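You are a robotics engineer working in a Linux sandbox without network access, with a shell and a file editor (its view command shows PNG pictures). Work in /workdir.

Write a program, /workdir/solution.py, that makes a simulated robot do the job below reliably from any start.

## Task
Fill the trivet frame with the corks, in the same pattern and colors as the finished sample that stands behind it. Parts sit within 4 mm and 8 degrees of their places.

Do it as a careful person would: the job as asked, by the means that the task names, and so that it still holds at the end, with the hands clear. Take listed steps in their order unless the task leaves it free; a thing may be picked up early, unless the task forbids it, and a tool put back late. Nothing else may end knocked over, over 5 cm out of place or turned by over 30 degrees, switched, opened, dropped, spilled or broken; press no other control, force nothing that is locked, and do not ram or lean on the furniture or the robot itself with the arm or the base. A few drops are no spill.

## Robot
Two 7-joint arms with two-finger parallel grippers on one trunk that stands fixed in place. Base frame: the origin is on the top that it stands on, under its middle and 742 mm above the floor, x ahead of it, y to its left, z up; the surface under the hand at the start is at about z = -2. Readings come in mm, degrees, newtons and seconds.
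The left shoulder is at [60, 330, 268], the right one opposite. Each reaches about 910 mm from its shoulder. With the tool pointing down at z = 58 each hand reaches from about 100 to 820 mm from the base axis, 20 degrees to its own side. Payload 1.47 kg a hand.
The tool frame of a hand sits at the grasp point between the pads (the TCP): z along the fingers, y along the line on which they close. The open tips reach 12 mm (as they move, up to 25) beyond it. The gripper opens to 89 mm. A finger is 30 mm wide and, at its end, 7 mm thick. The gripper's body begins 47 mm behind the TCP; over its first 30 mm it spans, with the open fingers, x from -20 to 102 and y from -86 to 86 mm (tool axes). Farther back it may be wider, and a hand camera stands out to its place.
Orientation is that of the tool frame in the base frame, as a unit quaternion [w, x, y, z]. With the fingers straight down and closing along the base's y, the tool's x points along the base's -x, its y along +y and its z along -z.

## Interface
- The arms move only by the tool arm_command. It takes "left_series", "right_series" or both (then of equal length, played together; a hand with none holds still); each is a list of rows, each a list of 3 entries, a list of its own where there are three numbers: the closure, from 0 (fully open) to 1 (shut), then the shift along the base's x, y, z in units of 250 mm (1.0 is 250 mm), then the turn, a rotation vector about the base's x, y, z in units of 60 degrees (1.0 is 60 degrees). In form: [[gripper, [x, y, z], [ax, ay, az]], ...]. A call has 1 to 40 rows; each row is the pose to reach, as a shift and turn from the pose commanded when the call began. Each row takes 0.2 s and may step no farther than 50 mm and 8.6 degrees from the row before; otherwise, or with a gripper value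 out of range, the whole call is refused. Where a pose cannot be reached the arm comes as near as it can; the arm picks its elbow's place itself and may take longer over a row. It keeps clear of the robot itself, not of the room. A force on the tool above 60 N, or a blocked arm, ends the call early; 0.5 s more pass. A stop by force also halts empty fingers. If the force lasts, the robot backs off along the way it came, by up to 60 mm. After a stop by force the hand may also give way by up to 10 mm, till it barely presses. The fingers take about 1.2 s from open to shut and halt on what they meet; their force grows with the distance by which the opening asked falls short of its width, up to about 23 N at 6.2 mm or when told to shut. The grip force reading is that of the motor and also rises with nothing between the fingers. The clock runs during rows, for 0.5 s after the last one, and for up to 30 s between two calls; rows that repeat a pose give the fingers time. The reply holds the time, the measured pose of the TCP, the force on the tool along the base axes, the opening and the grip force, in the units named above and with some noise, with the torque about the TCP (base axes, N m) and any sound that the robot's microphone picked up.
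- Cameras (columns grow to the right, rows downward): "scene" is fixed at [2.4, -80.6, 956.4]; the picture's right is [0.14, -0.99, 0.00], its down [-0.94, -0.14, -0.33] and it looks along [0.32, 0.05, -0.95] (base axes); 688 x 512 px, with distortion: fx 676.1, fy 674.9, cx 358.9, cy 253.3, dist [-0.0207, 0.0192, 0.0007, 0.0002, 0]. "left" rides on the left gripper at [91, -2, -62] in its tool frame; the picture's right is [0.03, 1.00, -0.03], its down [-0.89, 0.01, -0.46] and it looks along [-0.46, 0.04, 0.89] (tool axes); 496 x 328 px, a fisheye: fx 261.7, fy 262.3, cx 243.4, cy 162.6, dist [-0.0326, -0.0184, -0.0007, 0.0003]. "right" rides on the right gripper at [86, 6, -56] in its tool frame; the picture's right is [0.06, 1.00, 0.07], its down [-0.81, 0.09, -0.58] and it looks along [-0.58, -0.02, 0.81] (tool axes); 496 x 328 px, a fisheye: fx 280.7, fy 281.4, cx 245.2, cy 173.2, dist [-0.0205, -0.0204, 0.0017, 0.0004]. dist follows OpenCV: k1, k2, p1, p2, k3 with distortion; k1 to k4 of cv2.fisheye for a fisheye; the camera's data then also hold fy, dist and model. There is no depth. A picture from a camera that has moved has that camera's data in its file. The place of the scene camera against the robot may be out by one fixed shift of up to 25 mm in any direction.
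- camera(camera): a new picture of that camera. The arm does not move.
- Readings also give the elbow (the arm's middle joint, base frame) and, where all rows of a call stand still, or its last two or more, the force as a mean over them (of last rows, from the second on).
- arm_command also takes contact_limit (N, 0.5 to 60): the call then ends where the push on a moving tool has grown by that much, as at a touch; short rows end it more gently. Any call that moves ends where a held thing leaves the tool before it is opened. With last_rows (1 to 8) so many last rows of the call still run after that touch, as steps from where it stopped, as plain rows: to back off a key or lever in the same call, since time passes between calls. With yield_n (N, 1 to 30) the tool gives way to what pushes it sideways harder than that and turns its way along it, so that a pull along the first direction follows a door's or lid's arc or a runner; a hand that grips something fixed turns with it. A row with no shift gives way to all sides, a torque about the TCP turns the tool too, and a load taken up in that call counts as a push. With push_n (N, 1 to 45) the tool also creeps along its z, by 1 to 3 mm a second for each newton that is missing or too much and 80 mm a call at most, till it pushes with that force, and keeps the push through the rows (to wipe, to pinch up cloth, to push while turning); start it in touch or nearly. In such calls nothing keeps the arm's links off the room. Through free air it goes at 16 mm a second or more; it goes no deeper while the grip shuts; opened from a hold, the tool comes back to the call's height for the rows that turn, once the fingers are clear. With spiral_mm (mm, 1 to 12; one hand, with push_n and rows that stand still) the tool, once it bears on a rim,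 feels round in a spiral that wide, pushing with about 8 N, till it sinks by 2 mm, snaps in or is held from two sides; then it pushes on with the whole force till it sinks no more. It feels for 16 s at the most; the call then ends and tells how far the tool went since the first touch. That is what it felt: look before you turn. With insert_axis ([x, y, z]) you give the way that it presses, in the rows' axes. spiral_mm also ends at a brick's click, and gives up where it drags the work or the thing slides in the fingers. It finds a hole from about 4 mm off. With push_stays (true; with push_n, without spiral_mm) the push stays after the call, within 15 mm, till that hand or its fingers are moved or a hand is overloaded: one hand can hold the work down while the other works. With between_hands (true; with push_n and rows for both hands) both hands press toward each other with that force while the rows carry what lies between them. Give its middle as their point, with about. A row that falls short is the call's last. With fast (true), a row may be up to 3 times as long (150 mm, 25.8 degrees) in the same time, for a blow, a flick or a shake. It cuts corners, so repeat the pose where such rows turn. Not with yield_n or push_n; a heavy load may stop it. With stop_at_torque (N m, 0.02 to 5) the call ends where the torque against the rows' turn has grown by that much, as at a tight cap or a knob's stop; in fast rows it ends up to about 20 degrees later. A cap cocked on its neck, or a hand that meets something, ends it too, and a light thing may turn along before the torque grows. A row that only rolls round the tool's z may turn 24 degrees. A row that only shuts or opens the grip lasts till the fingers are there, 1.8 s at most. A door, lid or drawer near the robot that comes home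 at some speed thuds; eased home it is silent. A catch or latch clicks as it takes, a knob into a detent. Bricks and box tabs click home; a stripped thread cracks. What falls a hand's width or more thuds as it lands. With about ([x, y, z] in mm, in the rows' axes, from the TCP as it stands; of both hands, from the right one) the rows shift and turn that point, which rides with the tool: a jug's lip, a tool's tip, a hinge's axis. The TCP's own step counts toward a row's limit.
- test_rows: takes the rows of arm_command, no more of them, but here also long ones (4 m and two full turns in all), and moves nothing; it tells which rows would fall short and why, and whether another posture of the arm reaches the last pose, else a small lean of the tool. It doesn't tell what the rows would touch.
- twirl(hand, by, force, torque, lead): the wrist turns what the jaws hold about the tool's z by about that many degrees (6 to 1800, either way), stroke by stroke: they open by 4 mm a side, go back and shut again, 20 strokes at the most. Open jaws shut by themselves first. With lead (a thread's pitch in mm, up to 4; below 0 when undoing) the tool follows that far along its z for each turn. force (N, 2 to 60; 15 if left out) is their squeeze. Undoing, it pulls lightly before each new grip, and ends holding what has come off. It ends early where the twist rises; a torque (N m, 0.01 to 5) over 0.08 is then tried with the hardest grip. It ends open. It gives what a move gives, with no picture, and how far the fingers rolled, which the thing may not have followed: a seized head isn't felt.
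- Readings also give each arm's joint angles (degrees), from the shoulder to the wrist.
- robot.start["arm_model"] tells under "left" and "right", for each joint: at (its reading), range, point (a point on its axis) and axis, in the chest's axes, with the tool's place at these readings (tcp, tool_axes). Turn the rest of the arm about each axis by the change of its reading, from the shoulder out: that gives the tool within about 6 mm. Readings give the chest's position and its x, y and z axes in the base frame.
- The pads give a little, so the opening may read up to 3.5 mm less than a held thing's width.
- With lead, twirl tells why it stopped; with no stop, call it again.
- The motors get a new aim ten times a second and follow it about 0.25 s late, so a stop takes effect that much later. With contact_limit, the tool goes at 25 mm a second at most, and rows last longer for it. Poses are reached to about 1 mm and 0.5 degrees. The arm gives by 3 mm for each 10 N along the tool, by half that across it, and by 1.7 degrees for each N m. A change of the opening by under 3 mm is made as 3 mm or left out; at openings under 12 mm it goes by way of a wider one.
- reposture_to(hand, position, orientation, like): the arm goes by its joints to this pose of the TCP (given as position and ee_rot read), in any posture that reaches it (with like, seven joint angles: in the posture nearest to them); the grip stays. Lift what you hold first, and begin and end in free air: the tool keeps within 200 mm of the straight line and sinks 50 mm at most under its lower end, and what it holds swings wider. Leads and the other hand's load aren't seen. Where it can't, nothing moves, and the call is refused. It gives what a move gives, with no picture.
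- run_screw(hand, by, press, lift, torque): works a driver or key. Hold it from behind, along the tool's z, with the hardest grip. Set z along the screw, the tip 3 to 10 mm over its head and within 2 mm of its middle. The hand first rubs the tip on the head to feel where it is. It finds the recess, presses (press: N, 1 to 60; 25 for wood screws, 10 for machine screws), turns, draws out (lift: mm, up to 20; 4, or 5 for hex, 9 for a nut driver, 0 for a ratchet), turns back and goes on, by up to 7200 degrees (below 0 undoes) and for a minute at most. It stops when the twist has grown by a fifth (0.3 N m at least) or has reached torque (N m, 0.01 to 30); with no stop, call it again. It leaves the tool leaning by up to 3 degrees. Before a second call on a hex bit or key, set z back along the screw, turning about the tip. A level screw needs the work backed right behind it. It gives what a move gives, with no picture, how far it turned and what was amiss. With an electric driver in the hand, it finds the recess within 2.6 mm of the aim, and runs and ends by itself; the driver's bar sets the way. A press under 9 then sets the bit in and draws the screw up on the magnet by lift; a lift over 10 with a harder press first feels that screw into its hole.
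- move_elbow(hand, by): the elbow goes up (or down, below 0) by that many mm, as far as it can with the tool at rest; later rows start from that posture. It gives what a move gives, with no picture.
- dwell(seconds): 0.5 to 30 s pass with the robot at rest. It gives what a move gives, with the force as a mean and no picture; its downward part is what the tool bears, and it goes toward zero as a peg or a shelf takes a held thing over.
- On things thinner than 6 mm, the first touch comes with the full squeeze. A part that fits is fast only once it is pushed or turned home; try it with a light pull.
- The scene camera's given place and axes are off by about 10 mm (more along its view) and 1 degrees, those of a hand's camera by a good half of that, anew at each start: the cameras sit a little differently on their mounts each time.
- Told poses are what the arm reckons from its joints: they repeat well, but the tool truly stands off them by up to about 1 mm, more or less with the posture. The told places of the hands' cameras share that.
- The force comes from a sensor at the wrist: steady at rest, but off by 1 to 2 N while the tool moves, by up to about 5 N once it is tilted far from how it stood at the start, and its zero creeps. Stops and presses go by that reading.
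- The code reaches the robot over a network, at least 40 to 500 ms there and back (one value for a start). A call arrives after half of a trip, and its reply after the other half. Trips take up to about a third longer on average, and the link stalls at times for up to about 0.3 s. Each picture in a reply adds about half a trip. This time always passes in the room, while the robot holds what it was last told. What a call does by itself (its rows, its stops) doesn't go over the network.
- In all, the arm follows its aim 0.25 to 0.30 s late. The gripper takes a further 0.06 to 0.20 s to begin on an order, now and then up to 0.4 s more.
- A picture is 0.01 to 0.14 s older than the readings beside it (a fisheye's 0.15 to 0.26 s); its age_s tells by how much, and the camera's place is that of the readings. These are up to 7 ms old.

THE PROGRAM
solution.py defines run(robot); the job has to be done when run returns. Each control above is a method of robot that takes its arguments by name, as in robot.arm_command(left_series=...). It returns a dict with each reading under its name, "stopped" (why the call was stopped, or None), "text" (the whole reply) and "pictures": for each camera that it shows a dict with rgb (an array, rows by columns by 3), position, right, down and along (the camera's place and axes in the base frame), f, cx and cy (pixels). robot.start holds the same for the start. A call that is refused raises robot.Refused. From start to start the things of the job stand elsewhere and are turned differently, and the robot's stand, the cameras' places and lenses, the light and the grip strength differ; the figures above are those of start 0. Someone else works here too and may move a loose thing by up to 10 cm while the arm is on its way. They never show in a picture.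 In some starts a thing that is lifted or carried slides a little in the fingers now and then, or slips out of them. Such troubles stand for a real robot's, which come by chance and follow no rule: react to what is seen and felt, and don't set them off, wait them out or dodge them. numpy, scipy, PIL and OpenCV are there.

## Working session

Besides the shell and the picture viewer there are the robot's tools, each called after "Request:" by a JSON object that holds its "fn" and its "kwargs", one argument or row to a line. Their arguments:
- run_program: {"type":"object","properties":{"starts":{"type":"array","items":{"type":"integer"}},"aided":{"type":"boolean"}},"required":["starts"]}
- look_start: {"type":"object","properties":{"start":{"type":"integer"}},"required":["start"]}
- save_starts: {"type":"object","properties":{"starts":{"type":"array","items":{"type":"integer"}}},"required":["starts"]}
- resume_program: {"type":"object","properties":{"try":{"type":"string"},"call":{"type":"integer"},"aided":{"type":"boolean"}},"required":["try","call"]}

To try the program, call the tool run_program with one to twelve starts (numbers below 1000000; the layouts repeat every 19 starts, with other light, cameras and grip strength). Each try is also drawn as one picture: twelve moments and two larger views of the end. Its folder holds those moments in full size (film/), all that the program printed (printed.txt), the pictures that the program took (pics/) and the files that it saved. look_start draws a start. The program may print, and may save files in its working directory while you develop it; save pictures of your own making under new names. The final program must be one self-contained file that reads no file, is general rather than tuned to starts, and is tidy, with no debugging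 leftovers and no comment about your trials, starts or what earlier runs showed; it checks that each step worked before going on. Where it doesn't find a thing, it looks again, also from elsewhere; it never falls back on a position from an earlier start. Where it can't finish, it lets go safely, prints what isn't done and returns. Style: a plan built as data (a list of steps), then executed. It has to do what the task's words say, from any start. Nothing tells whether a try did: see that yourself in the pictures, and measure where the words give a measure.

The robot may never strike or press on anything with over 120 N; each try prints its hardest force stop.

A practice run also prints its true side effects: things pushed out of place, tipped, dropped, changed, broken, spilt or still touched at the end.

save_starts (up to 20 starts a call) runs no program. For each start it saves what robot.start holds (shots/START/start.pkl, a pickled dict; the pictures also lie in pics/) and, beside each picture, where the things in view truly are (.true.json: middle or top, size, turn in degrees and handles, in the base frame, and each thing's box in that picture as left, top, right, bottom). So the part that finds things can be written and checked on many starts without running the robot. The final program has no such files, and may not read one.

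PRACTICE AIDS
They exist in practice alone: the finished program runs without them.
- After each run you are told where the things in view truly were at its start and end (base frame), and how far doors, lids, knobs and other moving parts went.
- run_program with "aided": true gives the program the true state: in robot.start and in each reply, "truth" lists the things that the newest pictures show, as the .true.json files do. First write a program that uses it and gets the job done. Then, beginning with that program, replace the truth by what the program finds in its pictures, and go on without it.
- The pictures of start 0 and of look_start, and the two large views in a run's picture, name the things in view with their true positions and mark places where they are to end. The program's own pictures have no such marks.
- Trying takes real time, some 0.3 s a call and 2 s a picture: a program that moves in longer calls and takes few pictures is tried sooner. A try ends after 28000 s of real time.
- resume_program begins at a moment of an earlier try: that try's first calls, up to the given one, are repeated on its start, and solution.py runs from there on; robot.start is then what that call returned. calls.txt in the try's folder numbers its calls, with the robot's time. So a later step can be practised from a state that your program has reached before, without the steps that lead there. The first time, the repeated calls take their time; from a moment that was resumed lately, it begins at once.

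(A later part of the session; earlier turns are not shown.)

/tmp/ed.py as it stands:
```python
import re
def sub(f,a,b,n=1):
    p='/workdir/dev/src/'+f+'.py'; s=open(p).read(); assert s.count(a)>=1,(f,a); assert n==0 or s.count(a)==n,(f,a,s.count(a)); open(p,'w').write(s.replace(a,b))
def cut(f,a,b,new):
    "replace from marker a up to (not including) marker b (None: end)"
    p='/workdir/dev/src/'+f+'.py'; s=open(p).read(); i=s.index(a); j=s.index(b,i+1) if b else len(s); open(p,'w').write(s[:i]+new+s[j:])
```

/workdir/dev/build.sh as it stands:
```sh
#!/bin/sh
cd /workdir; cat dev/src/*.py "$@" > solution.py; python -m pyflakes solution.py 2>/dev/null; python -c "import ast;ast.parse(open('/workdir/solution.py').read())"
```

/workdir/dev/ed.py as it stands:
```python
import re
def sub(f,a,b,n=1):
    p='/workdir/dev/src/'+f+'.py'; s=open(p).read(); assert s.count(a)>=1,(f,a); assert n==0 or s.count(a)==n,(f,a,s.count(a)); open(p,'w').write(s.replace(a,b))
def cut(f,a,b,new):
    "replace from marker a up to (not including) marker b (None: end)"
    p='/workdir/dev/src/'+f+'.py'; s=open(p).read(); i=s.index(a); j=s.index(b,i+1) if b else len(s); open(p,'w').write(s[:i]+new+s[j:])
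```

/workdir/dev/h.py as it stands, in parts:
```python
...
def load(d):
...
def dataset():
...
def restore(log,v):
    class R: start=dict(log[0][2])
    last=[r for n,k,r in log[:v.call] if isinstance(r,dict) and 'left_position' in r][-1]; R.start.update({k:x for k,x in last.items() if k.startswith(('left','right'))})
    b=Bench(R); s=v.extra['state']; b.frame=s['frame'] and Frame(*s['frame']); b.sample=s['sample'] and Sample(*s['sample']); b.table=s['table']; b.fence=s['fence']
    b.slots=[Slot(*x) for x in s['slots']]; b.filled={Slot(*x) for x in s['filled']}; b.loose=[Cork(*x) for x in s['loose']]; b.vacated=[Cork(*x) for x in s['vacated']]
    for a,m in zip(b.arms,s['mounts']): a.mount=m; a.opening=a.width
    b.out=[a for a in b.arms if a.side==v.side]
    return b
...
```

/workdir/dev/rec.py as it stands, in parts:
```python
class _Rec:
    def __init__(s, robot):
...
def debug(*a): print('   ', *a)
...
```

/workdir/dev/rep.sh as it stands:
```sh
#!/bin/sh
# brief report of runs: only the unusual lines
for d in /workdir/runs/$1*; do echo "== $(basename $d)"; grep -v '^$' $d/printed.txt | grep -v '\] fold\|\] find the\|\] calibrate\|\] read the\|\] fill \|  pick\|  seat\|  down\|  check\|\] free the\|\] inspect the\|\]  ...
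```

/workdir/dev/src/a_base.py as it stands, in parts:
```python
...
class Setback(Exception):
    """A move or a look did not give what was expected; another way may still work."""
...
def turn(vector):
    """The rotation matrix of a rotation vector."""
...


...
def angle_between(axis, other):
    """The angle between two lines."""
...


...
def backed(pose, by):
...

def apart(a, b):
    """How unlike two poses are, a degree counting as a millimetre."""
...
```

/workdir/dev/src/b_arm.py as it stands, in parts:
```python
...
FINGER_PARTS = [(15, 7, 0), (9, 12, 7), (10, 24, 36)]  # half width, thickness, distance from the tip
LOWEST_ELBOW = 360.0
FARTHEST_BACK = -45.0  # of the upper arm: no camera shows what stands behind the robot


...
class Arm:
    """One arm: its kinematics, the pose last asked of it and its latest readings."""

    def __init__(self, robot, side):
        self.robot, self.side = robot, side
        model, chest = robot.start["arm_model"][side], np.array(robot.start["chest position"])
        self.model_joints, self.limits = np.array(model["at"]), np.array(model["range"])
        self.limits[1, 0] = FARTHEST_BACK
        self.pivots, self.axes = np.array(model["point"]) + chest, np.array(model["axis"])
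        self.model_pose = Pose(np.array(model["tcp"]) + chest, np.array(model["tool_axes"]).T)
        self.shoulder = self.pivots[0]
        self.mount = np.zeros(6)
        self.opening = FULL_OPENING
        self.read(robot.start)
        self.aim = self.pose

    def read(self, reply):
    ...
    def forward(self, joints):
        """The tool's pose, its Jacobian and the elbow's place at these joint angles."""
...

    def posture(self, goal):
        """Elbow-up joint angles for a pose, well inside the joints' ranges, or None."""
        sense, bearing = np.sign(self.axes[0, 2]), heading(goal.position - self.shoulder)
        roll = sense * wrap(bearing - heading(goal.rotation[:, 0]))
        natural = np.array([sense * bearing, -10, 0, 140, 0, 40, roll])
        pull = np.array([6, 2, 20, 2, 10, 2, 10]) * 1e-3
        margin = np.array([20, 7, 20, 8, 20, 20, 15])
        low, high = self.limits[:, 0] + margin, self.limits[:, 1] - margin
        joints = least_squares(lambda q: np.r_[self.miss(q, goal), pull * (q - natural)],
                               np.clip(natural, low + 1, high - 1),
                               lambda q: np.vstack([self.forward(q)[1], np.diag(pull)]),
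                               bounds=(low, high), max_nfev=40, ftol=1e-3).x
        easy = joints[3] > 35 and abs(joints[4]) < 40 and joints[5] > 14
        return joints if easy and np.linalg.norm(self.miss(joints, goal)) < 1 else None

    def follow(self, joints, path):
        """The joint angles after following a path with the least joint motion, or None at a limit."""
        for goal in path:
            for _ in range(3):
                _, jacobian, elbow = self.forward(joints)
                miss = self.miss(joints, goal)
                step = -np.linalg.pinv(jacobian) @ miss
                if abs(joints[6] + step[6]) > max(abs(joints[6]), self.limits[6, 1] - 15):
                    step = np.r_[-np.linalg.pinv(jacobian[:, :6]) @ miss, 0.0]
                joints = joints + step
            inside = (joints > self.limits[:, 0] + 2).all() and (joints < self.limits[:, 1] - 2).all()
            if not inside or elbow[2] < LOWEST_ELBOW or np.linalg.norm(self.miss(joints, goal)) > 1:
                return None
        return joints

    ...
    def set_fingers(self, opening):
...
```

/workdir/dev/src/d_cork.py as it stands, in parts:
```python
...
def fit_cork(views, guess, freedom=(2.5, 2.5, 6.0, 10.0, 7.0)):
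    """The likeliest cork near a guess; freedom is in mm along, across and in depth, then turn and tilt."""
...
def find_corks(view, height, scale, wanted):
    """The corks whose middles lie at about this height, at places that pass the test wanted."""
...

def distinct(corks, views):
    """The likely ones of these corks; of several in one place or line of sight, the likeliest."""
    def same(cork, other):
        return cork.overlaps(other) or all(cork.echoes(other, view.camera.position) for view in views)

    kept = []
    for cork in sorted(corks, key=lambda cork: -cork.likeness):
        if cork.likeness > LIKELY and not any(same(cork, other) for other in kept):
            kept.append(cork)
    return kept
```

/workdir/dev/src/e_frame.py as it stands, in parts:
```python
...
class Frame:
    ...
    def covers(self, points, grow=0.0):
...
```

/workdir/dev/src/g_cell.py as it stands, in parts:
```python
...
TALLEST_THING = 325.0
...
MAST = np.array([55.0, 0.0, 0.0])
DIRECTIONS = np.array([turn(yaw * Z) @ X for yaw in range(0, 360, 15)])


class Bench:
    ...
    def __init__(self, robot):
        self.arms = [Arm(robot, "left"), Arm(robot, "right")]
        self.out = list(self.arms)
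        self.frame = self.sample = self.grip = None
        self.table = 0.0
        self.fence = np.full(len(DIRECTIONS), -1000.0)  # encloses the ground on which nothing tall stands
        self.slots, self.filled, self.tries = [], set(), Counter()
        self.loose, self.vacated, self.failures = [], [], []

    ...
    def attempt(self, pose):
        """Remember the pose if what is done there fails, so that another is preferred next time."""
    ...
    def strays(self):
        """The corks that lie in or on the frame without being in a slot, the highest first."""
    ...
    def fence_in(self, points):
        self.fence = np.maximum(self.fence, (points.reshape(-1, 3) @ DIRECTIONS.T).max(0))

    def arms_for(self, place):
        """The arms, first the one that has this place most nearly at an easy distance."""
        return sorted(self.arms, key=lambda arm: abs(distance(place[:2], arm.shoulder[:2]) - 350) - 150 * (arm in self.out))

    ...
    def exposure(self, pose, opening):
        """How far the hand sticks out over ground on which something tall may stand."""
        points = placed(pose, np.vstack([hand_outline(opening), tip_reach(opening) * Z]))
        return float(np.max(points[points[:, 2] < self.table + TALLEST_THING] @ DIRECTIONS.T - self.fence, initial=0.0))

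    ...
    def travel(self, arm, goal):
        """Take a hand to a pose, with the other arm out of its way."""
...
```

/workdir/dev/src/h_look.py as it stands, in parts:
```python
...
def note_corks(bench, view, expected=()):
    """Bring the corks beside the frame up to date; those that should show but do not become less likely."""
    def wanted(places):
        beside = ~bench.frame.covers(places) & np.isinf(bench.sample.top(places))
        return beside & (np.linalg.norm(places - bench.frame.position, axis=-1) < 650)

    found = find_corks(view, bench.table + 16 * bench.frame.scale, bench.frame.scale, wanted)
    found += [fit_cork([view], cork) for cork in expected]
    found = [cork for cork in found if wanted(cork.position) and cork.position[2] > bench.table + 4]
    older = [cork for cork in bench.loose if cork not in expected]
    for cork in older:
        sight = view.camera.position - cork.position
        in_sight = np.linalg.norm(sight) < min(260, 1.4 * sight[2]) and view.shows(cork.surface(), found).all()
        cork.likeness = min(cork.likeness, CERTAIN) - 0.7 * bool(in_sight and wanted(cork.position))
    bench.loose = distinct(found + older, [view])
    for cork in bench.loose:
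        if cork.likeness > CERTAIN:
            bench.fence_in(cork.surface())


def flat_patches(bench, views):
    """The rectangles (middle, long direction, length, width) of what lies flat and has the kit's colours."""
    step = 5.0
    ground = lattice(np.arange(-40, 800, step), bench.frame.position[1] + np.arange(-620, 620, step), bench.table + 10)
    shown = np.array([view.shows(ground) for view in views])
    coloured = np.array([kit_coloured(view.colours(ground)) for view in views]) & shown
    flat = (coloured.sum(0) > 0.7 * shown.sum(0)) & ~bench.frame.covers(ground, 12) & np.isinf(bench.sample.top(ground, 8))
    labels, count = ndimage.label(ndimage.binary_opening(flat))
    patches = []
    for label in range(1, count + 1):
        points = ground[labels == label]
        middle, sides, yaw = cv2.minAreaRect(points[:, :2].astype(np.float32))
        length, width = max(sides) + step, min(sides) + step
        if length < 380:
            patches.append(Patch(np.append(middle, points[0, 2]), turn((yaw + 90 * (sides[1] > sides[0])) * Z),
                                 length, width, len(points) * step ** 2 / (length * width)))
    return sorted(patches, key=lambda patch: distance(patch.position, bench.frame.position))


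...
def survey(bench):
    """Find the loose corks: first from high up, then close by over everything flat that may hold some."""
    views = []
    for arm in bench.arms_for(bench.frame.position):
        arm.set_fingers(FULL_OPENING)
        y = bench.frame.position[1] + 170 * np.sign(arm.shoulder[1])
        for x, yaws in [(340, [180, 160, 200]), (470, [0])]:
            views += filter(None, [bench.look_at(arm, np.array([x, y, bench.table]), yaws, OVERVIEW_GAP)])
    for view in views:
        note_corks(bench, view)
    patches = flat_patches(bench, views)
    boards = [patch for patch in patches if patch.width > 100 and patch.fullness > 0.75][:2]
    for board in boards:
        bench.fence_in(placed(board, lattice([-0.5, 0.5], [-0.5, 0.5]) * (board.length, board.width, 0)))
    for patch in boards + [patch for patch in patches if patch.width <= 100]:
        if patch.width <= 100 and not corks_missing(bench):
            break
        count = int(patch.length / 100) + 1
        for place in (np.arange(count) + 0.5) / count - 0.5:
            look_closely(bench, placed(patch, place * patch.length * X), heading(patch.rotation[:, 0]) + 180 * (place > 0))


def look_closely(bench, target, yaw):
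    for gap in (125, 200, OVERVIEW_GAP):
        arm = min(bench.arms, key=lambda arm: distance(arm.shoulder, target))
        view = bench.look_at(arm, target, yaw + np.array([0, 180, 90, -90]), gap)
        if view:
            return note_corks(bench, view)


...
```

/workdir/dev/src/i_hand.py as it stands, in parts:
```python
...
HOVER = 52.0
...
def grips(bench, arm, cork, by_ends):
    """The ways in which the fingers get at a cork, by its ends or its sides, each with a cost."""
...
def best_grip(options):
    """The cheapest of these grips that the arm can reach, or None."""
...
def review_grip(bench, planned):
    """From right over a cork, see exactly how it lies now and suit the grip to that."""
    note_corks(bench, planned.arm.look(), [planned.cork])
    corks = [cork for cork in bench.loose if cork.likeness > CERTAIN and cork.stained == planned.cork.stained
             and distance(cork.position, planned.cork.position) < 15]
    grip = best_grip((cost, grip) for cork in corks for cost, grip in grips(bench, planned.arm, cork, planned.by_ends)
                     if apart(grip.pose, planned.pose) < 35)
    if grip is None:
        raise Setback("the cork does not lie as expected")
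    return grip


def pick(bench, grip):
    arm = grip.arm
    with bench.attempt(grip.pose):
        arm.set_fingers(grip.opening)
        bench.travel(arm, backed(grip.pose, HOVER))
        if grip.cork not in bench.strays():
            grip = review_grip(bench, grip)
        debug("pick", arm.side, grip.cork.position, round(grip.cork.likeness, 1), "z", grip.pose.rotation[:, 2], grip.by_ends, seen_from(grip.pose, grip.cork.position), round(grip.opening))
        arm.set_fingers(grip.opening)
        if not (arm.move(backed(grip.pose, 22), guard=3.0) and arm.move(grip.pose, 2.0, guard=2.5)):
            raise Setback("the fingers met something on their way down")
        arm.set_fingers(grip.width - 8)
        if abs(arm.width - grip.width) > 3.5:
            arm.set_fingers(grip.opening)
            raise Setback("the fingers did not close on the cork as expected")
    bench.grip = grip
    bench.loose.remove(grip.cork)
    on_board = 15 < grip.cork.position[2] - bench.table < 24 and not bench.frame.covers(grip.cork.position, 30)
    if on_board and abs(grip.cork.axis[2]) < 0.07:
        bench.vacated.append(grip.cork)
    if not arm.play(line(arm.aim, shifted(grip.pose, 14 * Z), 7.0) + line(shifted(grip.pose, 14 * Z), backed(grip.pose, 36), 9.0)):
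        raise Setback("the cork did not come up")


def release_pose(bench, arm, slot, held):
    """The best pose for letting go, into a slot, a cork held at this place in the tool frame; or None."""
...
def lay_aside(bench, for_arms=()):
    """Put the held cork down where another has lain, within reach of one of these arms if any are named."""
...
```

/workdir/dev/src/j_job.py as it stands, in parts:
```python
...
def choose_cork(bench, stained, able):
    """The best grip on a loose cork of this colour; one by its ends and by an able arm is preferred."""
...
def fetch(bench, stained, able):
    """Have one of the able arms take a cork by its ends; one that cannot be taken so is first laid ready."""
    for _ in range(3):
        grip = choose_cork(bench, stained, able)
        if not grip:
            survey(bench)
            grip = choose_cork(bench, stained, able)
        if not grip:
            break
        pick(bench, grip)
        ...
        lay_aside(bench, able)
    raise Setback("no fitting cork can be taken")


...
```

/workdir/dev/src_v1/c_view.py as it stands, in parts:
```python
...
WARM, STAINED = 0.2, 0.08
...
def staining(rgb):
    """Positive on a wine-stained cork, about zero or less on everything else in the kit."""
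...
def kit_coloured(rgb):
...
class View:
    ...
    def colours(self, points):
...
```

View /workdir/o.png

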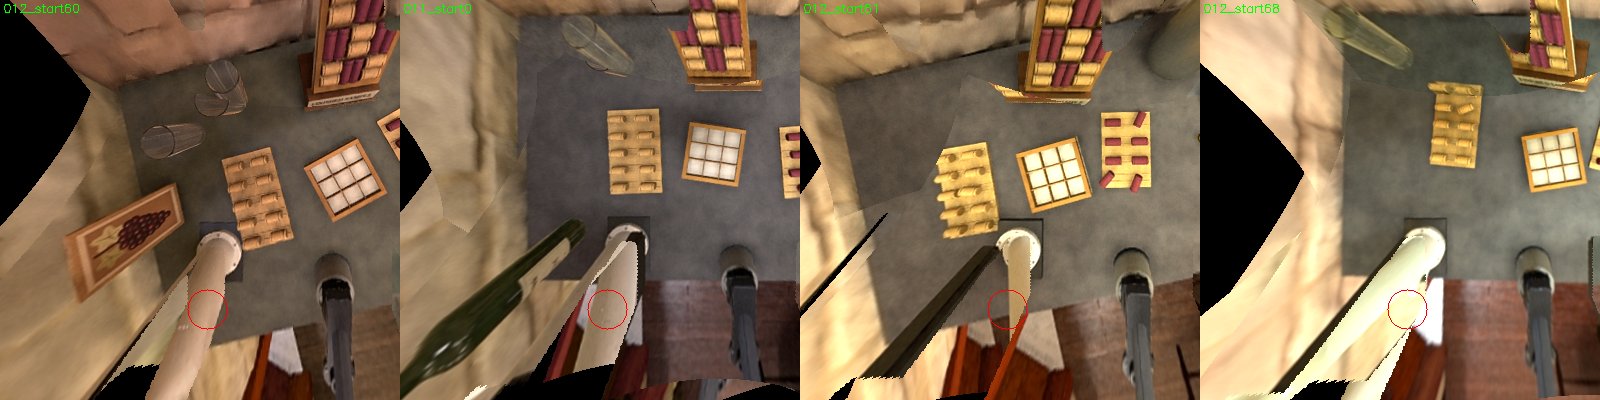

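```bash
cd /workdir; export OMP_NUM_THREADS=1 OPENBLAS_NUM_THREADS=1; cat > /tmp/e3.py <<'E'
exec(open('/workdir/dev/ed.py').read())
sub('g_cell','DIRECTIONS = np.array([turn(yaw * Z) @ X for yaw in range(0, 360, 15)])\n','')
sub('b_arm','FARTHEST_BACK = -45.0  # of the upper arm: no camera shows what stands behind the robot\n','''FARTHEST_BACK, FARTHEST_OUT = -45.0, 105.0  # of the upper arm and the elbow: walls may stand close by
DIRECTIONS = np.array([turn(yaw * Z) @ X for yaw in range(0, 360, 15)])
''')
sub('b_arm','''    def __init__(self, robot, side):
        self.robot, self.side = robot, side
''','''    def __init__(self, robot, side, fence):
        self.robot, self.side, self.fence = robot, side, fence
''')
sub('b_arm','''    def posture(self''','''    def elbow_room(self, joints):
        """How much farther the elbow may go down or outward."""
        pose, _, elbow = self.forward(joints)
        free = np.max([DIRECTIONS @ self.shoulder + FARTHEST_OUT, DIRECTIONS @ pose.position, self.fence + 30], axis=0)
        outward = DIRECTIONS[:, 1] * np.sign(self.shoulder[1]) > 0.8
        return min(elbow[2] - LOWEST_ELBOW, *(free - DIRECTIONS @ elbow)[outward])

    def posture(self''')
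sub('b_arm','joints[5] > 14\n','joints[5] > 14 and self.elbow_room(joints) > 0\n')
sub('b_arm','''                _, jacobian, elbow = self.forward(joints)
                miss = self.miss(joints, goal)
''','''                jacobian, miss = self.forward(joints)[1], self.miss(joints, goal)
''')
sub('b_arm','elbow[2] < LOWEST_ELBOW or','self.elbow_room(joints) < -20 or')
sub('b_arm','LOWEST_ELBOW = 360.0','LOWEST_ELBOW = 375.0')
sub('g_cell','''        self.arms = [Arm(robot, "left"), Arm(robot, "right")]
''','''        self.fence = np.full(len(DIRECTIONS), -1000.0)  # encloses the ground on which nothing tall stands
        self.arms = [Arm(robot, side, self.fence) for side in ("left", "right")]
''')
sub('g_cell','''        self.table = 0.0
        self.fence = np.full(len(DIRECTIONS), -1000.0)  # encloses the ground on which nothing tall stands
''','''        self.table = 0.0
''')
sub('g_cell','self.fence = np.maximum(self.fence,','self.fence[:] = np.maximum(self.fence,')
E
python /tmp/e3.py && sed -i "s/b.fence=s\['fence'\]/b.fence[:]=s['fence']/" dev/h.py && dev/build.sh dev/rec.py; cat > /tmp/t.py <<'E'
exec(open('/workdir/dev/h.py').read())
for d in ('012_start60','012_start61','012_start59','012_start68'):
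    log,vs=load('runs/'+d); v=[v for v in vs if v.tag=='review_grip'][0]; b=restore(log,v); t=time.time(); o=[]
    for c in b.loose:
        s=''
        for a in b.arms:
            for e in (True,False):
                g=best_grip(grips(b,a,c,e)); s+=('ES'[not e]+str(round(angle_between(g.pose.rotation[:,2],Z)/10)) if g else '-')
        if 'E0' not in s: o.append((np.round(c.position),s))
    held=27.6*Z
    print(d,len(b.loose),o,[''.join(a.side[0] for a in b.arms if release_pose(b,a,s,held)) for s in b.slots],round(time.time()-t))
E
python /tmp/t.py | sed 's/array//g'
```

```text
012_start60 23 [(([154., 245.,  17.]), 'E3S3E1S1'), (([100., 231.,  16.]), 'E4S4E4S1'), (([682., -23.,  13.]), '----'), (([146., 203.,  10.]), '----'), (([ 583., -130.,   16.]), '---S1'), (([579., 180.,  15.]), '-S2-S2'), (([ 366., -614.,   16.]), '--E1S0')] ['lr', 'lr', 'lr', 'lr', 'lr', 'lr', 'lr', 'lr', 'lr', 'lr', 'lr', 'lr', 'lr', 'lr', 'lr', 'lr', 'lr', 'lr'] 6
012_start61 23 [(([232., 461.,   9.]), 'E2S1--'), (([185., 436.,  10.]), 'E2S2-S3'), (([133., 426.,  10.]), 'E4S3--'), (([122., 504.,  11.]), 'E2S1--'), (([170., 512.,  10.]), 'E1S1--'), (([587., 422.,   8.]), '-S2--'), (([733., 134.,   8.]), 'E2S1--'), (([677., 230.,   6.]), '----'), (([586., 377.,  11.]), '-S1--'), (([157., 470.,   1.]), '----')] ['lr', 'lr', 'lr', 'lr', 'lr', 'lr', 'lr', 'lr', 'lr', 'lr', 'lr', 'lr', 'lr', 'lr', 'lr', 'lr', 'lr', 'lr'] 8
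012_start59 22 [(([239., 400.,  10.]), 'E1S2-S2'), (([185., 408.,  10.]), 'E2S2-S1'), (([586.,  13.,   9.]), '-S2-S2'), (([576., 282.,   6.]), '-S0--'), (([256., 320.,  -1.]), '---S0'), (([673., 141.,  -0.]), '----')] ['lr', 'lr', 'lr', 'lr', 'lr', 'lr', 'lr', 'lr', 'lr', 'lr', 'lr', 'lr', 'lr', 'lr', 'lr', 'lr', 'lr', 'lr'] 5
012_start68 21 [(([531., 258.,  14.]), 'E1S0-S2'), (([ 663., -204.,   11.]), '---S1'), (([748., -89.,   9.]), '----'), (([ 603., -183.,   12.]), '---S1')] ['lr', 'lr', 'lr', 'lr', 'lr', 'lr', 'lr', 'lr', 'lr', 'lr', 'lr', 'lr', 'lr', 'lr', 'lr', 'lr', 'lr', 'lr'] 3
```

```bash
cd /workdir; export OMP_NUM_THREADS=1 OPENBLAS_NUM_THREADS=1; cat > /tmp/t.py <<'E'
exec(open('/workdir/dev/h.py').read())
def surround(v,c):
    side=np.cross(Z,c.axis); ring=c.position+c.scale*(31*DIRECTIONS[:,:1]*c.axis+21*DIRECTIONS[:,1:2]*side)
    return 1-kit_coloured(v.colours(ring)).mean()
D=dataset(); print(set(v.tag for v in D),len(D))
T=[];F=[]
for v in D:
    if v.camera.position[2]<330: continue
    P=np.array([t['centre'] for t in v.truth if 'cork' in t['name']]); onb=P[P[:,2]>v.frame.table+15]
    want=lambda p:(~v.frame.covers(p))&(np.linalg.norm(p-v.frame.position,axis=-1)<650)&(np.linalg.norm((p[...,None,:]-onb)[...,:2],axis=-1).min(-1)>75)
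    for c in find_corks(v,v.frame.table+14,v.frame.scale,want):
        d=np.linalg.norm(P-c.position,axis=1).min()
        (T if d<15 else F).append((round(c.likeness,1),round(float(surround(v,c)),2),v.run,np.round(c.position).tolist()))
print(*sorted(T),sep='\n'); print(len(F)); print(*sorted(F)[::-1][:8],sep='\n'); print(); print(*sorted(F,key=lambda r:-r[1])[:10],sep='\n')
E
python /tmp/t.py
```

```text
{'hover', 'cal', 'sample', 'survey'} 469
(5.5, 1.0, 'start8', [444.0, 226.0, 7.0])
(6.7, 1.0, 'start10', [450.0, 140.0, 4.0])
54
(6.5, 0.0, 'start5', [490.0, 55.0, 2.0])
(6.4, 0.0, 'start5', [552.0, -52.0, 18.0])
(6.4, 0.0, 'start12', [683.0, 171.0, 14.0])
(6.4, 0.0, 'start0', [674.0, -52.0, 15.0])
(6.3, 0.0, 'start5', [525.0, 44.0, 7.0])
(6.2, 0.0, 'start9', [669.0, 148.0, 7.0])
(6.2, 0.0, 'start14', [609.0, 125.0, 5.0])
(6.2, 0.0, 'start12', [659.0, 280.0, 10.0])

(5.1, 1.0, 'start13', [244.0, 201.0, 4.0])
(5.1, 0.04, 'start4', [594.0, 316.0, 9.0])
(5.4, 0.0, 'start13', [601.0, -57.0, 6.0])
(5.8, 0.0, 'start13', [606.0, -58.0, 5.0])
(5.5, 0.0, 'start13', [521.0, 22.0, 1.0])
(5.1, 0.0, 'start13', [516.0, -49.0, 8.0])
(5.9, 0.0, 'start16', [684.0, 148.0, 8.0])
(5.7, 0.0, 'start4', [561.0, 265.0, -4.0])
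(5.6, 0.0, 'start4', [596.0, 267.0, 3.0])
(5.2, 0.0, 'start4', [635.0, 199.0, 7.0])
```

```bash
cd /workdir; export OMP_NUM_THREADS=1 OPENBLAS_NUM_THREADS=1; cat > /tmp/e4.py <<'E'
exec(open('/workdir/dev/ed.py').read())
sub('d_cork','def distinct(','''def stands_out(view, cork):
    """Whether much of what lies round a cork is of another colour."""
    around = cork.scale * DIRECTIONS[:, :2] @ [31 * cork.axis, 21 * np.cross(Z, cork.axis)]
    colours = view.colours(cork.position + around)
    return np.mean(staining(colours) > STAINED if cork.stained else kit_coloured(colours)) < 0.6


def distinct(''')
sub('g_cell','''    def arms_for(''','''    def beyond_fence(self, points):
        return float(np.max(points @ DIRECTIONS.T - self.fence, initial=0.0))

    def arms_for(''')
sub('g_cell','''return float(np.max(points[points[:, 2] < self.table + TALLEST_THING] @ DIRECTIONS.T - self.fence, initial=0.0))''','''return self.beyond_fence(points[points[:, 2] < self.table + TALLEST_THING])''')
sub('h_look','''    found = find_corks(view, bench.table + 16''','''    def credible(cork):
        height = cork.position[2] - bench.table
        on_board = height > 14 and bench.beyond_fence(cork.position) < 10
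        return wanted(cork.position) and height > 3 and (on_board or cork.likeness > 7.2 or stands_out(view, cork))

    found = find_corks(view, bench.table + 16''')
sub('h_look','''    found += [fit_cork([view], cork) for cork in expected]
    found = [cork for cork in found if wanted(cork.position) and cork.position[2] > bench.table + 4]
''','''    found = list(filter(credible, found + [fit_cork([view], cork) for cork in expected]))
''')
sub('h_look','''    for view in views:
        note_corks(bench, view)
    patches =''','''    patches =''')
sub('h_look','''    for patch in boards + [''','''    for view in views:
        note_corks(bench, view)
    debug("boards", [(p.position, round(p.length), round(p.width), round(p.fullness, 2)) for p in boards], len(patches))
    for patch in boards + [''')
sub('h_look','''def look_closely''','''    debug("corks", sum(not c.stained for c in bench.loose), sum(c.stained for c in bench.loose))


def look_closely''')
sub('h_look','''(place > 0))


    debug("corks"''','''(place > 0))
    debug("corks"''')
cut('i_hand','    grip = best_grip((cost, grip) for cork in corks','        debug("pick"','''    return best_grip((cost, grip) for cork in corks for cost, grip in grips(bench, planned.arm, cork, planned.by_ends)
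                     if apart(grip.pose, planned.pose) < 35)


def pick(bench, planned):
    """Take a cork up. False, with nothing touched, if it does not lie as expected."""
    arm = planned.arm
    with bench.attempt(planned.pose):
        arm.set_fingers(planned.opening)
        bench.travel(arm, backed(planned.pose, HOVER))
        grip = planned if planned.cork in bench.strays() else review_grip(bench, planned)
        if grip is None:
            debug("not as expected", planned.cork.position, round(planned.cork.likeness, 1))
            bench.failures.append(planned.pose)
            return False
''')
sub('i_hand','''        raise Setback("the cork did not come up")
''','''        raise Setback("the cork did not come up")
    return True
''')
cut('j_job','    for _ in range(3):\n        grip = choose_cork','    raise Setback("no fitting','''    for _ in range(5):
        grip = choose_cork(bench, stained, able)
        if not grip:
            survey(bench)
            grip = choose_cork(bench, stained, able)
        if not grip:
            break
        if pick(bench, grip):
            if grip.by_ends and grip.arm in able:
                return
            lay_aside(bench, able)
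''')
E
python /tmp/e4.py && dev/build.sh dev/rec.py
```

```text
(no output)
```

Request:
{"fn": "run_program", "kwargs": {
  "starts": [79,73,74,69,70,72]
}}

```text
start 79: the program ran to its end; ended at 884 s after 449 calls; force stops 0; side effects: none; picture: runs/014_start79/film.png
truly, at the start (base frame, mm): trivet frame middle [282.0, -29.0, 11.0], turned 119.0 degrees; plain cork middle [330.0, 213.0, 17.0], turned 106.0 degrees; plain cork middle [311.0, 280.0, 17.0], turned -73.0 degrees; stained cork middle [479.0, -239.0, 17.0], turned 121.0 degrees; stained cork middle [436.0, -168.0, 17.0], turned 118.0 degrees; plain cork middle [278.0, 198.0, 17.0], turned 106.0 degrees; plain cork middle [257.0, 273.0, 17.0], turned 106.0 degrees; stained cork middle [435.0, -271.0, 17.0], turned 121.0 degrees; stained cork middle [390.0, -196.0, 17.0], turned 121.0 degrees; plain cork middle [226.0, 184.0, 17.0], turned 106.0 degrees; plain cork middle [205.0, 259.0, 17.0], turned 106.0 degrees; stained cork middle [385.0, -295.0, 17.0], turned 121.0 degrees; stained cork middle [343.0, -224.0, 17.0], turned 121.0 degrees; plain cork middle [174.0, 170.0, 17.0], turned 106.0 degrees; plain cork middle [154.0, 244.0, 17.0], turned -77.0 degrees; stained cork middle [327.0, -306.0, 18.0], turned 128.0 degrees
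truly, at the end (base frame, mm): trivet frame middle [360.0, 29.0, 11.0], turned 119.0 degrees; plain cork middle [282.0, 42.0, 22.0], turned 119.0 degrees; plain cork middle [331.0, -45.0, 22.0], turned -61.0 degrees; stained cork middle [311.0, 14.0, 22.0], turned 29.0 degrees; stained cork middle [341.0, 63.0, 22.0], turned -152.0 degrees; plain cork middle [303.0, 53.0, 22.0], turned 119.0 degrees; plain cork middle [351.0, 23.0, 22.0], turned 120.0 degrees; stained cork middle [410.0, 43.0, 22.0], turned 29.0 degrees; stained cork middle [331.0, 83.0, 22.0], turned -151.0 degrees; plain cork middle [369.0, 91.0, 22.0], turned 118.0 degrees; plain cork middle [351.0, -33.0, 22.0], turned -61.0 degrees; stained cork middle [379.0, -5.0, 22.0], turned 29.0 degrees; stained cork middle [322.0, -5.0, 22.0], turned -151.0 degrees; plain cork middle [391.0, 102.0, 22.0], turned -61.0 degrees; plain cork middle [417.0, 3.0, 22.0], turned -61.0 degrees; stained cork middle [399.0, 63.0, 22.0], turned -151.0 degrees

start 73: the program ran to its end; ended at 1020 s after 452 calls; force stops 0; side effects: none; picture: runs/014_start73/film.png
truly, at the start (base frame, mm): trivet frame middle [237.0, 147.0, 5.0], turned -140.0 degrees; plain cork middle [403.0, 408.0, 12.0], turned 102.0 degrees; plain cork middle [559.0, 365.0, 4.0], turned 161.0 degrees; stained cork middle [441.0, -161.0, 15.0], turned -8.0 degrees; stained cork middle [467.0, -103.0, 12.0], turned 74.0 degrees; plain cork middle [355.0, 398.0, 12.0], turned 102.0 degrees; plain cork middle [339.0, 472.0, 12.0], turned 102.0 degrees; stained cork middle [392.0, -165.0, 12.0], turned 74.0 degrees; stained cork middle [414.0, -84.0, 12.0], turned 78.0 degrees; plain cork middle [308.0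, 388.0, 12.0], turned 102.0 degrees; plain cork middle [292.0, 461.0, 12.0], turned 102.0 degrees; stained cork middle [338.0, -150.0, 12.0], turned 74.0 degrees; stained cork middle [359.0, -73.0, 12.0], turned 74.0 degrees; plain cork middle [282.0, 393.0, 12.0], turned -79.0 degrees; plain cork middle [245.0, 451.0, 12.0], turned 102.0 degrees; stained cork middle [284.0, -135.0, 12.0], turned 74.0 degrees
truly, at the end (base frame, mm): trivet frame middle [315.0, 195.0, 5.0], turned -141.0 degrees; plain cork middle [376.0, 195.0, 16.0], turned 39.0 degrees; plain cork middle [389.0, 178.0, 16.0], turned 39.0 degrees; stained cork middle [337.0, 150.0, 16.0], turned -51.0 degrees; stained cork middle [353.0, 164.0, 16.0], turned 129.0 degrees; plain cork middle [239.0, 210.0, 16.0], turned 39.0 degrees; plain cork middle [314.0, 271.0, 16.0], turned 39.0 degrees; stained cork middle [360.0, 232.0, 16.0], turned 130.0 degrees; stained cork middle [269.0, 157.0, 16.0], turned 129.0 degrees; plain cork middle [329.0, 254.0, 16.0], turned 39.0 degrees; plain cork middle [254.0, 194.0, 16.0], turned 39.0 degrees; stained cork middle [344.0, 218.0, 16.0], turned 130.0 degrees; stained cork middle [276.0, 225.0, 16.0], turned 129.0 degrees; plain cork middle [308.0, 203.0, 16.0], turned -142.0 degrees; plain cork middle [322.0, 187.0, 16.0], turned 38.0 degrees; stained cork middle [286.0, 171.0, 16.0], turned 129.0 degrees

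start 74: the program ran to its end; ended at 823 s after 389 calls; force stops 0; side effects: none; picture: runs/014_start74/film.png
truly, at the start (base frame, mm): trivet frame middle [279.0, 251.0, 8.0], turned -75.0 degrees; plain cork middle [339.0, 479.0, 18.0], turned 37.0 degrees; plain cork middle [336.0, 537.0, 15.0], turned 94.0 degrees; stained cork middle [415.0, -29.0, 14.0], turned 96.0 degrees; stained cork middle [407.0, 48.0, 14.0], turned 96.0 degrees; plain cork middle [289.0, 466.0, 15.0], turned 93.0 degrees; plain cork middle [284.0, 533.0, 15.0], turned 94.0 degrees; stained cork middle [363.0, -34.0, 14.0], turned 96.0 degrees; stained cork middle [356.0, 42.0, 14.0], turned 96.0 degrees; plain cork middle [237.0, 456.0, 15.0], turned 94.0 degrees; plain cork middle [231.0, 529.0, 15.0], turned 94.0 degrees; stained cork middle [312.0, -40.0, 14.0], turned -86.0 degrees; stained cork middle [304.0, 37.0, 14.0], turned 96.0 degrees; plain cork middle [184.0, 452.0, 15.0], turned 94.0 degrees; plain cork middle [179.0, 526.0, 15.0], turned 94.0 degrees; stained cork middle [261.0, -45.0, 14.0], turned 96.0 degrees
truly, at the end (base frame, mm): trivet frame middle [278.0, 251.0, 8.0], turned -75.0 degrees; plain cork middle [204.0, 284.0, 20.0], turned -74.0 degrees; plain cork middle [267.0, 248.0, 20.0], turned 105.0 degrees; stained cork middle [325.0, 275.0, 20.0], turned 15.0 degrees; stained cork middle [294.0, 189.0, 20.0], turned 15.0 degrees; plain cork middle [228.0, 291.0, 20.0], turned 105.0 degrees; plain cork middle [252.0, 191.0, 20.0], turned -75.0 degrees; stained cork middle [288.0, 213.0, 20.0], turned -165.0 degrees; stained cork middle [263.0, 312.0, 20.0], turned 15.0 degrees; plain cork middle [303.0, 311.0,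 20.0], turned -75.0 degrees; plain cork middle [230.0, 185.0, 20.0], turned 105.0 degrees; stained cork middle [232.0, 227.0, 20.0], turned 15.0 degrees; stained cork middle [226.0, 250.0, 20.0], turned 15.0 degrees; plain cork middle [329.0, 211.0, 20.0], turned 105.0 degrees; plain cork middle [291.0, 254.0, 20.0], turned 105.0 degrees; stained cork middle [331.0, 253.0, 20.0], turned 15.0 degrees

start 69: the program ran to its end; ended at 716 s after 366 calls; force stops 0; side effects: none; picture: runs/014_start69/film.png
truly, at the start (base frame, mm): trivet frame middle [312.0, 150.0, 9.0], turned -67.0 degrees; plain cork middle [498.0, 338.0, 16.0], turned 98.0 degrees; plain cork middle [486.0, 417.0, 16.0], turned 98.0 degrees; stained cork middle [357.0, -138.0, 16.0], turned 87.0 degrees; stained cork middle [362.0, -51.0, 16.0], turned -93.0 degrees; plain cork middle [446.0, 337.0, 16.0], turned 98.0 degrees; plain cork middle [435.0, 410.0, 16.0], turned 98.0 degrees; stained cork middle [302.0, -135.0, 16.0], turned 87.0 degrees; stained cork middle [296.0, -41.0, 19.0], turned 77.0 degrees; plain cork middle [395.0, 323.0, 16.0], turned 97.0 degrees; plain cork middle [384.0, 403.0, 16.0], turned 98.0 degrees; stained cork middle [247.0, -132.0, 16.0], turned 87.0 degrees; stained cork middle [251.0, -53.0, 16.0], turned 87.0 degrees; plain cork middle [344.0, 316.0, 16.0], turned 98.0 degrees; plain cork middle [332.0, 395.0, 16.0], turned 98.0 degrees; stained cork middle [192.0, -129.0, 16.0], turned 87.0 degrees
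truly, at the end (base frame, mm): trivet frame middle [311.0, 150.0, 9.0], turned -67.0 degrees; plain cork middle [297.0, 90.0, 20.0], turned 114.0 degrees; plain cork middle [276.0, 81.0, 20.0], turned 115.0 degrees; stained cork middle [326.0, 116.0, 20.0], turned -157.0 degrees; stained cork middle [261.0, 141.0, 20.0], turned 23.0 degrees; plain cork middle [348.0, 220.0, 20.0], turned 113.0 degrees; plain cork middle [322.0, 155.0, 20.0], turned 113.0 degrees; stained cork middle [352.0, 180.0, 20.0], turned 23.0 degrees; stained cork middle [297.0, 186.0, 20.0], turned 23.0 degrees; plain cork middle [258.0, 181.0, 20.0], turned -67.0 degrees; plain cork middle [300.0, 146.0, 20.0], turned 113.0 degrees; stained cork middle [361.0, 160.0, 20.0], turned 23.0 degrees; stained cork middle [287.0, 206.0, 20.0], turned 23.0 degrees; plain cork middle [236.0, 171.0, 20.0], turned 113.0 degrees; plain cork middle [326.0, 211.0, 20.0], turned 114.0 degrees; stained cork middle [336.0, 95.0, 20.0], turned 23.0 degrees

start 70: the program ran to its end; ended at 924 s after 436 calls; force stops 0; side effects: none; picture: runs/014_start70/film.png
truly, at the start (base frame, mm): trivet frame middle [253.0, 55.0, 3.0], turned -100.0 degrees; plain cork middle [459.0, 231.0, 10.0], turned 69.0 degrees; plain cork middle [486.0, 301.0, 10.0], turned 69.0 degrees; stained cork middle [298.0, -180.0, 9.0], turned 81.0 degrees; stained cork middle [308.0, -112.0, 9.0], turned 79.0 degrees; plain cork middle [411.0, 250.0, 10.0], turned 69.0 degrees; plain cork middle [438.0, 320.0, 10.0], turned 69.0 degrees; stained cork middle [244.0, -172.0, 9.0], turned 81.0 degrees; stained cork middle [257.0, -89.0, 9.0], turned -101.0 degrees; plain cork middle [362.0, 269.0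, 10.0], turned 69.0 degrees; plain cork middle [389.0, 339.0, 10.0], turned 69.0 degrees; stained cork middle [192.0, -157.0, 9.0], turned -98.0 degrees; stained cork middle [201.0, -93.0, 9.0], turned 81.0 degrees; plain cork middle [314.0, 288.0, 10.0], turned 69.0 degrees; plain cork middle [341.0, 358.0, 10.0], turned 69.0 degrees; stained cork middle [168.0, -157.0, 9.0], turned -90.0 degrees
truly, at the end (base frame, mm): trivet frame middle [253.0, 55.0, 3.0], turned -100.0 degrees; plain cork middle [281.0, 1.0, 14.0], turned 80.0 degrees; plain cork middle [186.0, 18.0, 14.0], turned -100.0 degrees; stained cork middle [299.0, 36.0, 14.0], turned 171.0 degrees; stained cork middle [204.0, 52.0, 14.0], turned 169.0 degrees; plain cork middle [265.0, 53.0, 14.0], turned 81.0 degrees; plain cork middle [207.0, 14.0, 14.0], turned 80.0 degrees; stained cork middle [207.0, 74.0, 14.0], turned 170.0 degrees; stained cork middle [259.0, 90.0, 14.0], turned 170.0 degrees; plain cork middle [243.0, 57.0, 14.0], turned 81.0 degrees; plain cork middle [298.0, 96.0, 14.0], turned 81.0 degrees; stained cork middle [243.0, -4.0, 14.0], turned 171.0 degrees; stained cork middle [263.0, 113.0, 14.0], turned 170.0 degrees; plain cork middle [225.0, 109.0, 14.0], turned 81.0 degrees; plain cork middle [203.0, 112.0, 14.0], turned 82.0 degrees; stained cork middle [248.0, 18.0, 14.0], turned 170.0 degrees

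start 72: the program ran to its end; ended at 802 s after 386 calls; force stops 0; side effects: none; picture: runs/014_start72/film.png
truly, at the start (base frame, mm): trivet frame middle [316.0, -84.0, 5.0], turned -96.0 degrees; plain cork middle [427.0, 77.0, 11.0], turned 93.0 degrees; plain cork middle [423.0, 150.0, 11.0], turned 93.0 degrees; stained cork middle [319.0, -374.0, 12.0], turned 60.0 degrees; stained cork middle [356.0, -309.0, 12.0], turned 60.0 degrees; plain cork middle [374.0, 74.0, 11.0], turned 93.0 degrees; plain cork middle [371.0, 147.0, 11.0], turned 93.0 degrees; stained cork middle [272.0, -346.0, 12.0], turned 60.0 degrees; stained cork middle [308.0, -282.0, 12.0], turned -121.0 degrees; plain cork middle [322.0, 71.0, 11.0], turned 93.0 degrees; plain cork middle [319.0, 145.0, 11.0], turned 93.0 degrees; stained cork middle [224.0, -319.0, 12.0], turned 60.0 degrees; stained cork middle [261.0, -255.0, 12.0], turned 60.0 degrees; plain cork middle [281.0, 59.0, 14.0], turned 84.0 degrees; plain cork middle [266.0, 138.0, 11.0], turned 94.0 degrees; stained cork middle [176.0, -292.0, 12.0], turned 60.0 degrees
truly, at the end (base frame, mm): trivet frame middle [316.0, -84.0, 5.0], turned -96.0 degrees; plain cork middle [349.0, -137.0, 16.0], turned 85.0 degrees; plain cork middle [379.0, -43.0, 16.0], turned 84.0 degrees; stained cork middle [266.0, -90.0, 16.0], turned 175.0 degrees; stained cork middle [311.0, -122.0, 16.0], turned -6.0 degrees; plain cork middle [328.0, -85.0, 16.0], turned 84.0 degrees; plain cork middle [261.0, -29.0, 16.0], turned 84.0 degrees; stained cork middle [362.0, -101.0, 16.0], turned -6.0 degrees; stained cork middle [310.0, -143.0, 16.0], turned 174.0 degrees; plain cork middle [304.0,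 -83.0, 16.0], turned 85.0 degrees; plain cork middle [370.0, -139.0, 16.0], turned 85.0 degrees; stained cork middle [319.0, -48.0, 16.0], turned -6.0 degrees; stained cork middle [268.0, -68.0, 16.0], turned -6.0 degrees; plain cork middle [251.0, -126.0, 16.0], turned 85.0 degrees; plain cork middle [284.0, -32.0, 16.0], turned 84.0 degrees; stained cork middle [322.0, -24.0, 16.0], turned -6.0 degrees
```

```bash
cd /workdir; dev/rep.sh 014 200 22
```

```text
== 014_start69
[59]     boards [(([389.2, 363.7,   6.7]), 272, 162, 0.94), (([278. , -93.6,   6.7]), 230, 158, 0.94)] 20
[73]     corks 10 8
[365]     inspect 18 weakest [8.6 8.1 7.7] strays [] 1.0
[366] Done: the frame is filled like the sample.
[366] cpu 85
== 014_start70
[60]     boards [(([ 223.7, -131.5,    0.7]), 229, 146, 0.93), (([375.2, 303. ,   0.7]), 275, 155, 0.94)] 14
[74]     corks 10 10
[392]   the frame does not show where it was
[405]     inspect 16 weakest [6.7 6.4 6.3] strays [(([ -0.6, -55.5,  10.2]), ([ 1.,  0., -0.]), 6.9)] 0.98
[409]     roll left True [-0.  -0.1 -0.9] [ 0.1 -6.6  1. ]
[410]       end [-6.4  0.8 -1. ]
[416]     inspect 17 weakest [6.9 6.1 6.1] strays [] 0.93
[435]     inspect 18 weakest [6.7 6.3 6.3] strays [] 1.0
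[436] Done: the frame is filled like the sample.
[436] cpu 112
== 014_start72
[56]     boards [(([320.8, 106.4,   2.9]), 273, 151, 0.93), (([ 267.6, -299.9,    2.9]), 235, 153, 0.94)] 20
[69]     corks 10 9
[338]   the frame does not show where it was
[351]     inspect 16 weakest [7.1 6.4 6.2] strays [] 1.0
[385]     inspect 18 weakest [6.9 6.4 6.2] strays [] 1.0
[386] Done: the frame is filled like the sample.
[386] cpu 97
== 014_start73
[60]     boards [(([302.1, 424.5,   3.9]), 252, 151, 0.94), (([ 376.4, -116.4,    3.9]), 234, 161, 0.94)] 19
[74]     corks 10 8
[189]   # arm_command ['stopped in row 14 (left hand): the held thing left the tool']
[189]   the left arm was stopped on its way
[195]     inspect 7 weakest [9.2 8.9 8.6] strays [] 0.94
[214]     not as expected [ 297.6 -431.9    9.7] 5.5
[225]     boards [(([301.6, 424.4,   3.9]), 252, 151, 0.94), (([ 376.6, -116.2,    3.9]), 235, 161, 0.94)] 18
[239]     corks 3 8
[242]     not as expected [452.9 254.7   8.3] 6.2
[244]   # elbow right [217.8, -102.2, 375.9]
[246]   # elbow right [220.9, -100.0, 366.9]
[247]   # elbow right [222.0, -98.1, 359.0]
[248]   # elbow right [222.0, -98.1, 359.0]
[249]   # elbow right [220.2, -101.9, 371.9]
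[272]   # elbow right [222.1, -105.9, 376.9]
[274]   # elbow right [224.0, -103.0, 367.9]
[275]   # elbow right [223.0, -97.8, 359.1]
[276]   # elbow right [223.0, -97.8, 359.1]
[277]   # elbow right [220.9, -103.1, 374.1]
[278]   # elbow right [220.9, -103.1, 374.1]
[279]   # elbow right [223.1, -100.0, 363.0]
[280]   # elbow right [224.0, -99.0, 361.0]
== 014_start74
[45] the right arm has no clear way there
[63]     boards [(([233.6, 491.6,   5.7]), 280, 151, 0.94), (([334.4,   2.6,   5.7]), 215, 155, 0.93)] 25
[80]     corks 10 10
[125]   # elbow left [-106.0, 301.1, 514.1]
[127]   # elbow left [-105.0, 301.0, 513.8]
[333]   # arm_command ['stopped in row 11 (right hand): the held thing left the tool']
[333]   the right arm was stopped on its way
[339]     inspect 15 weakest [7.7 7.4 6.9] strays [] 0.91
[388]     inspect 18 weakest [7.9 7.7 6.7] strays [] 0.94
[389] Done: the frame is filled like the sample.
[389] cpu 104
== 014_start79
[22] the left camera's sightings of the frame disagree; looking again
[76]     boards [(([217.3, 221. ,   9.3]), 280, 155, 0.94), (([ 388. , -243. ,    9.3]), 229, 164, 0.94)] 17
[89]     corks 10 9
[104]   the cork is not seen to lie in its slot
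[109]     inspect 1 weakest [10.7] strays [] 0.95
[157]   the left arm has no clear way there
[163]     inspect 4 weakest [8.1 7.4 6.3] strays [] 0.92
[362]   # arm_command ['stopped in row 11 (right hand): the held thing left the tool']
[362]   the right arm was stopped on its way
[368]     inspect 14 weakest [8.8 8.3 8. ] strays [] 0.95
[386]     not as expected [ 297.  -253.8   18.1] 6.2
[448]     inspect 18 weakest [7.9 7.3 7.3] strays [] 0.88
[449] Done: the frame is filled like the sample.
[449] cpu 125
```

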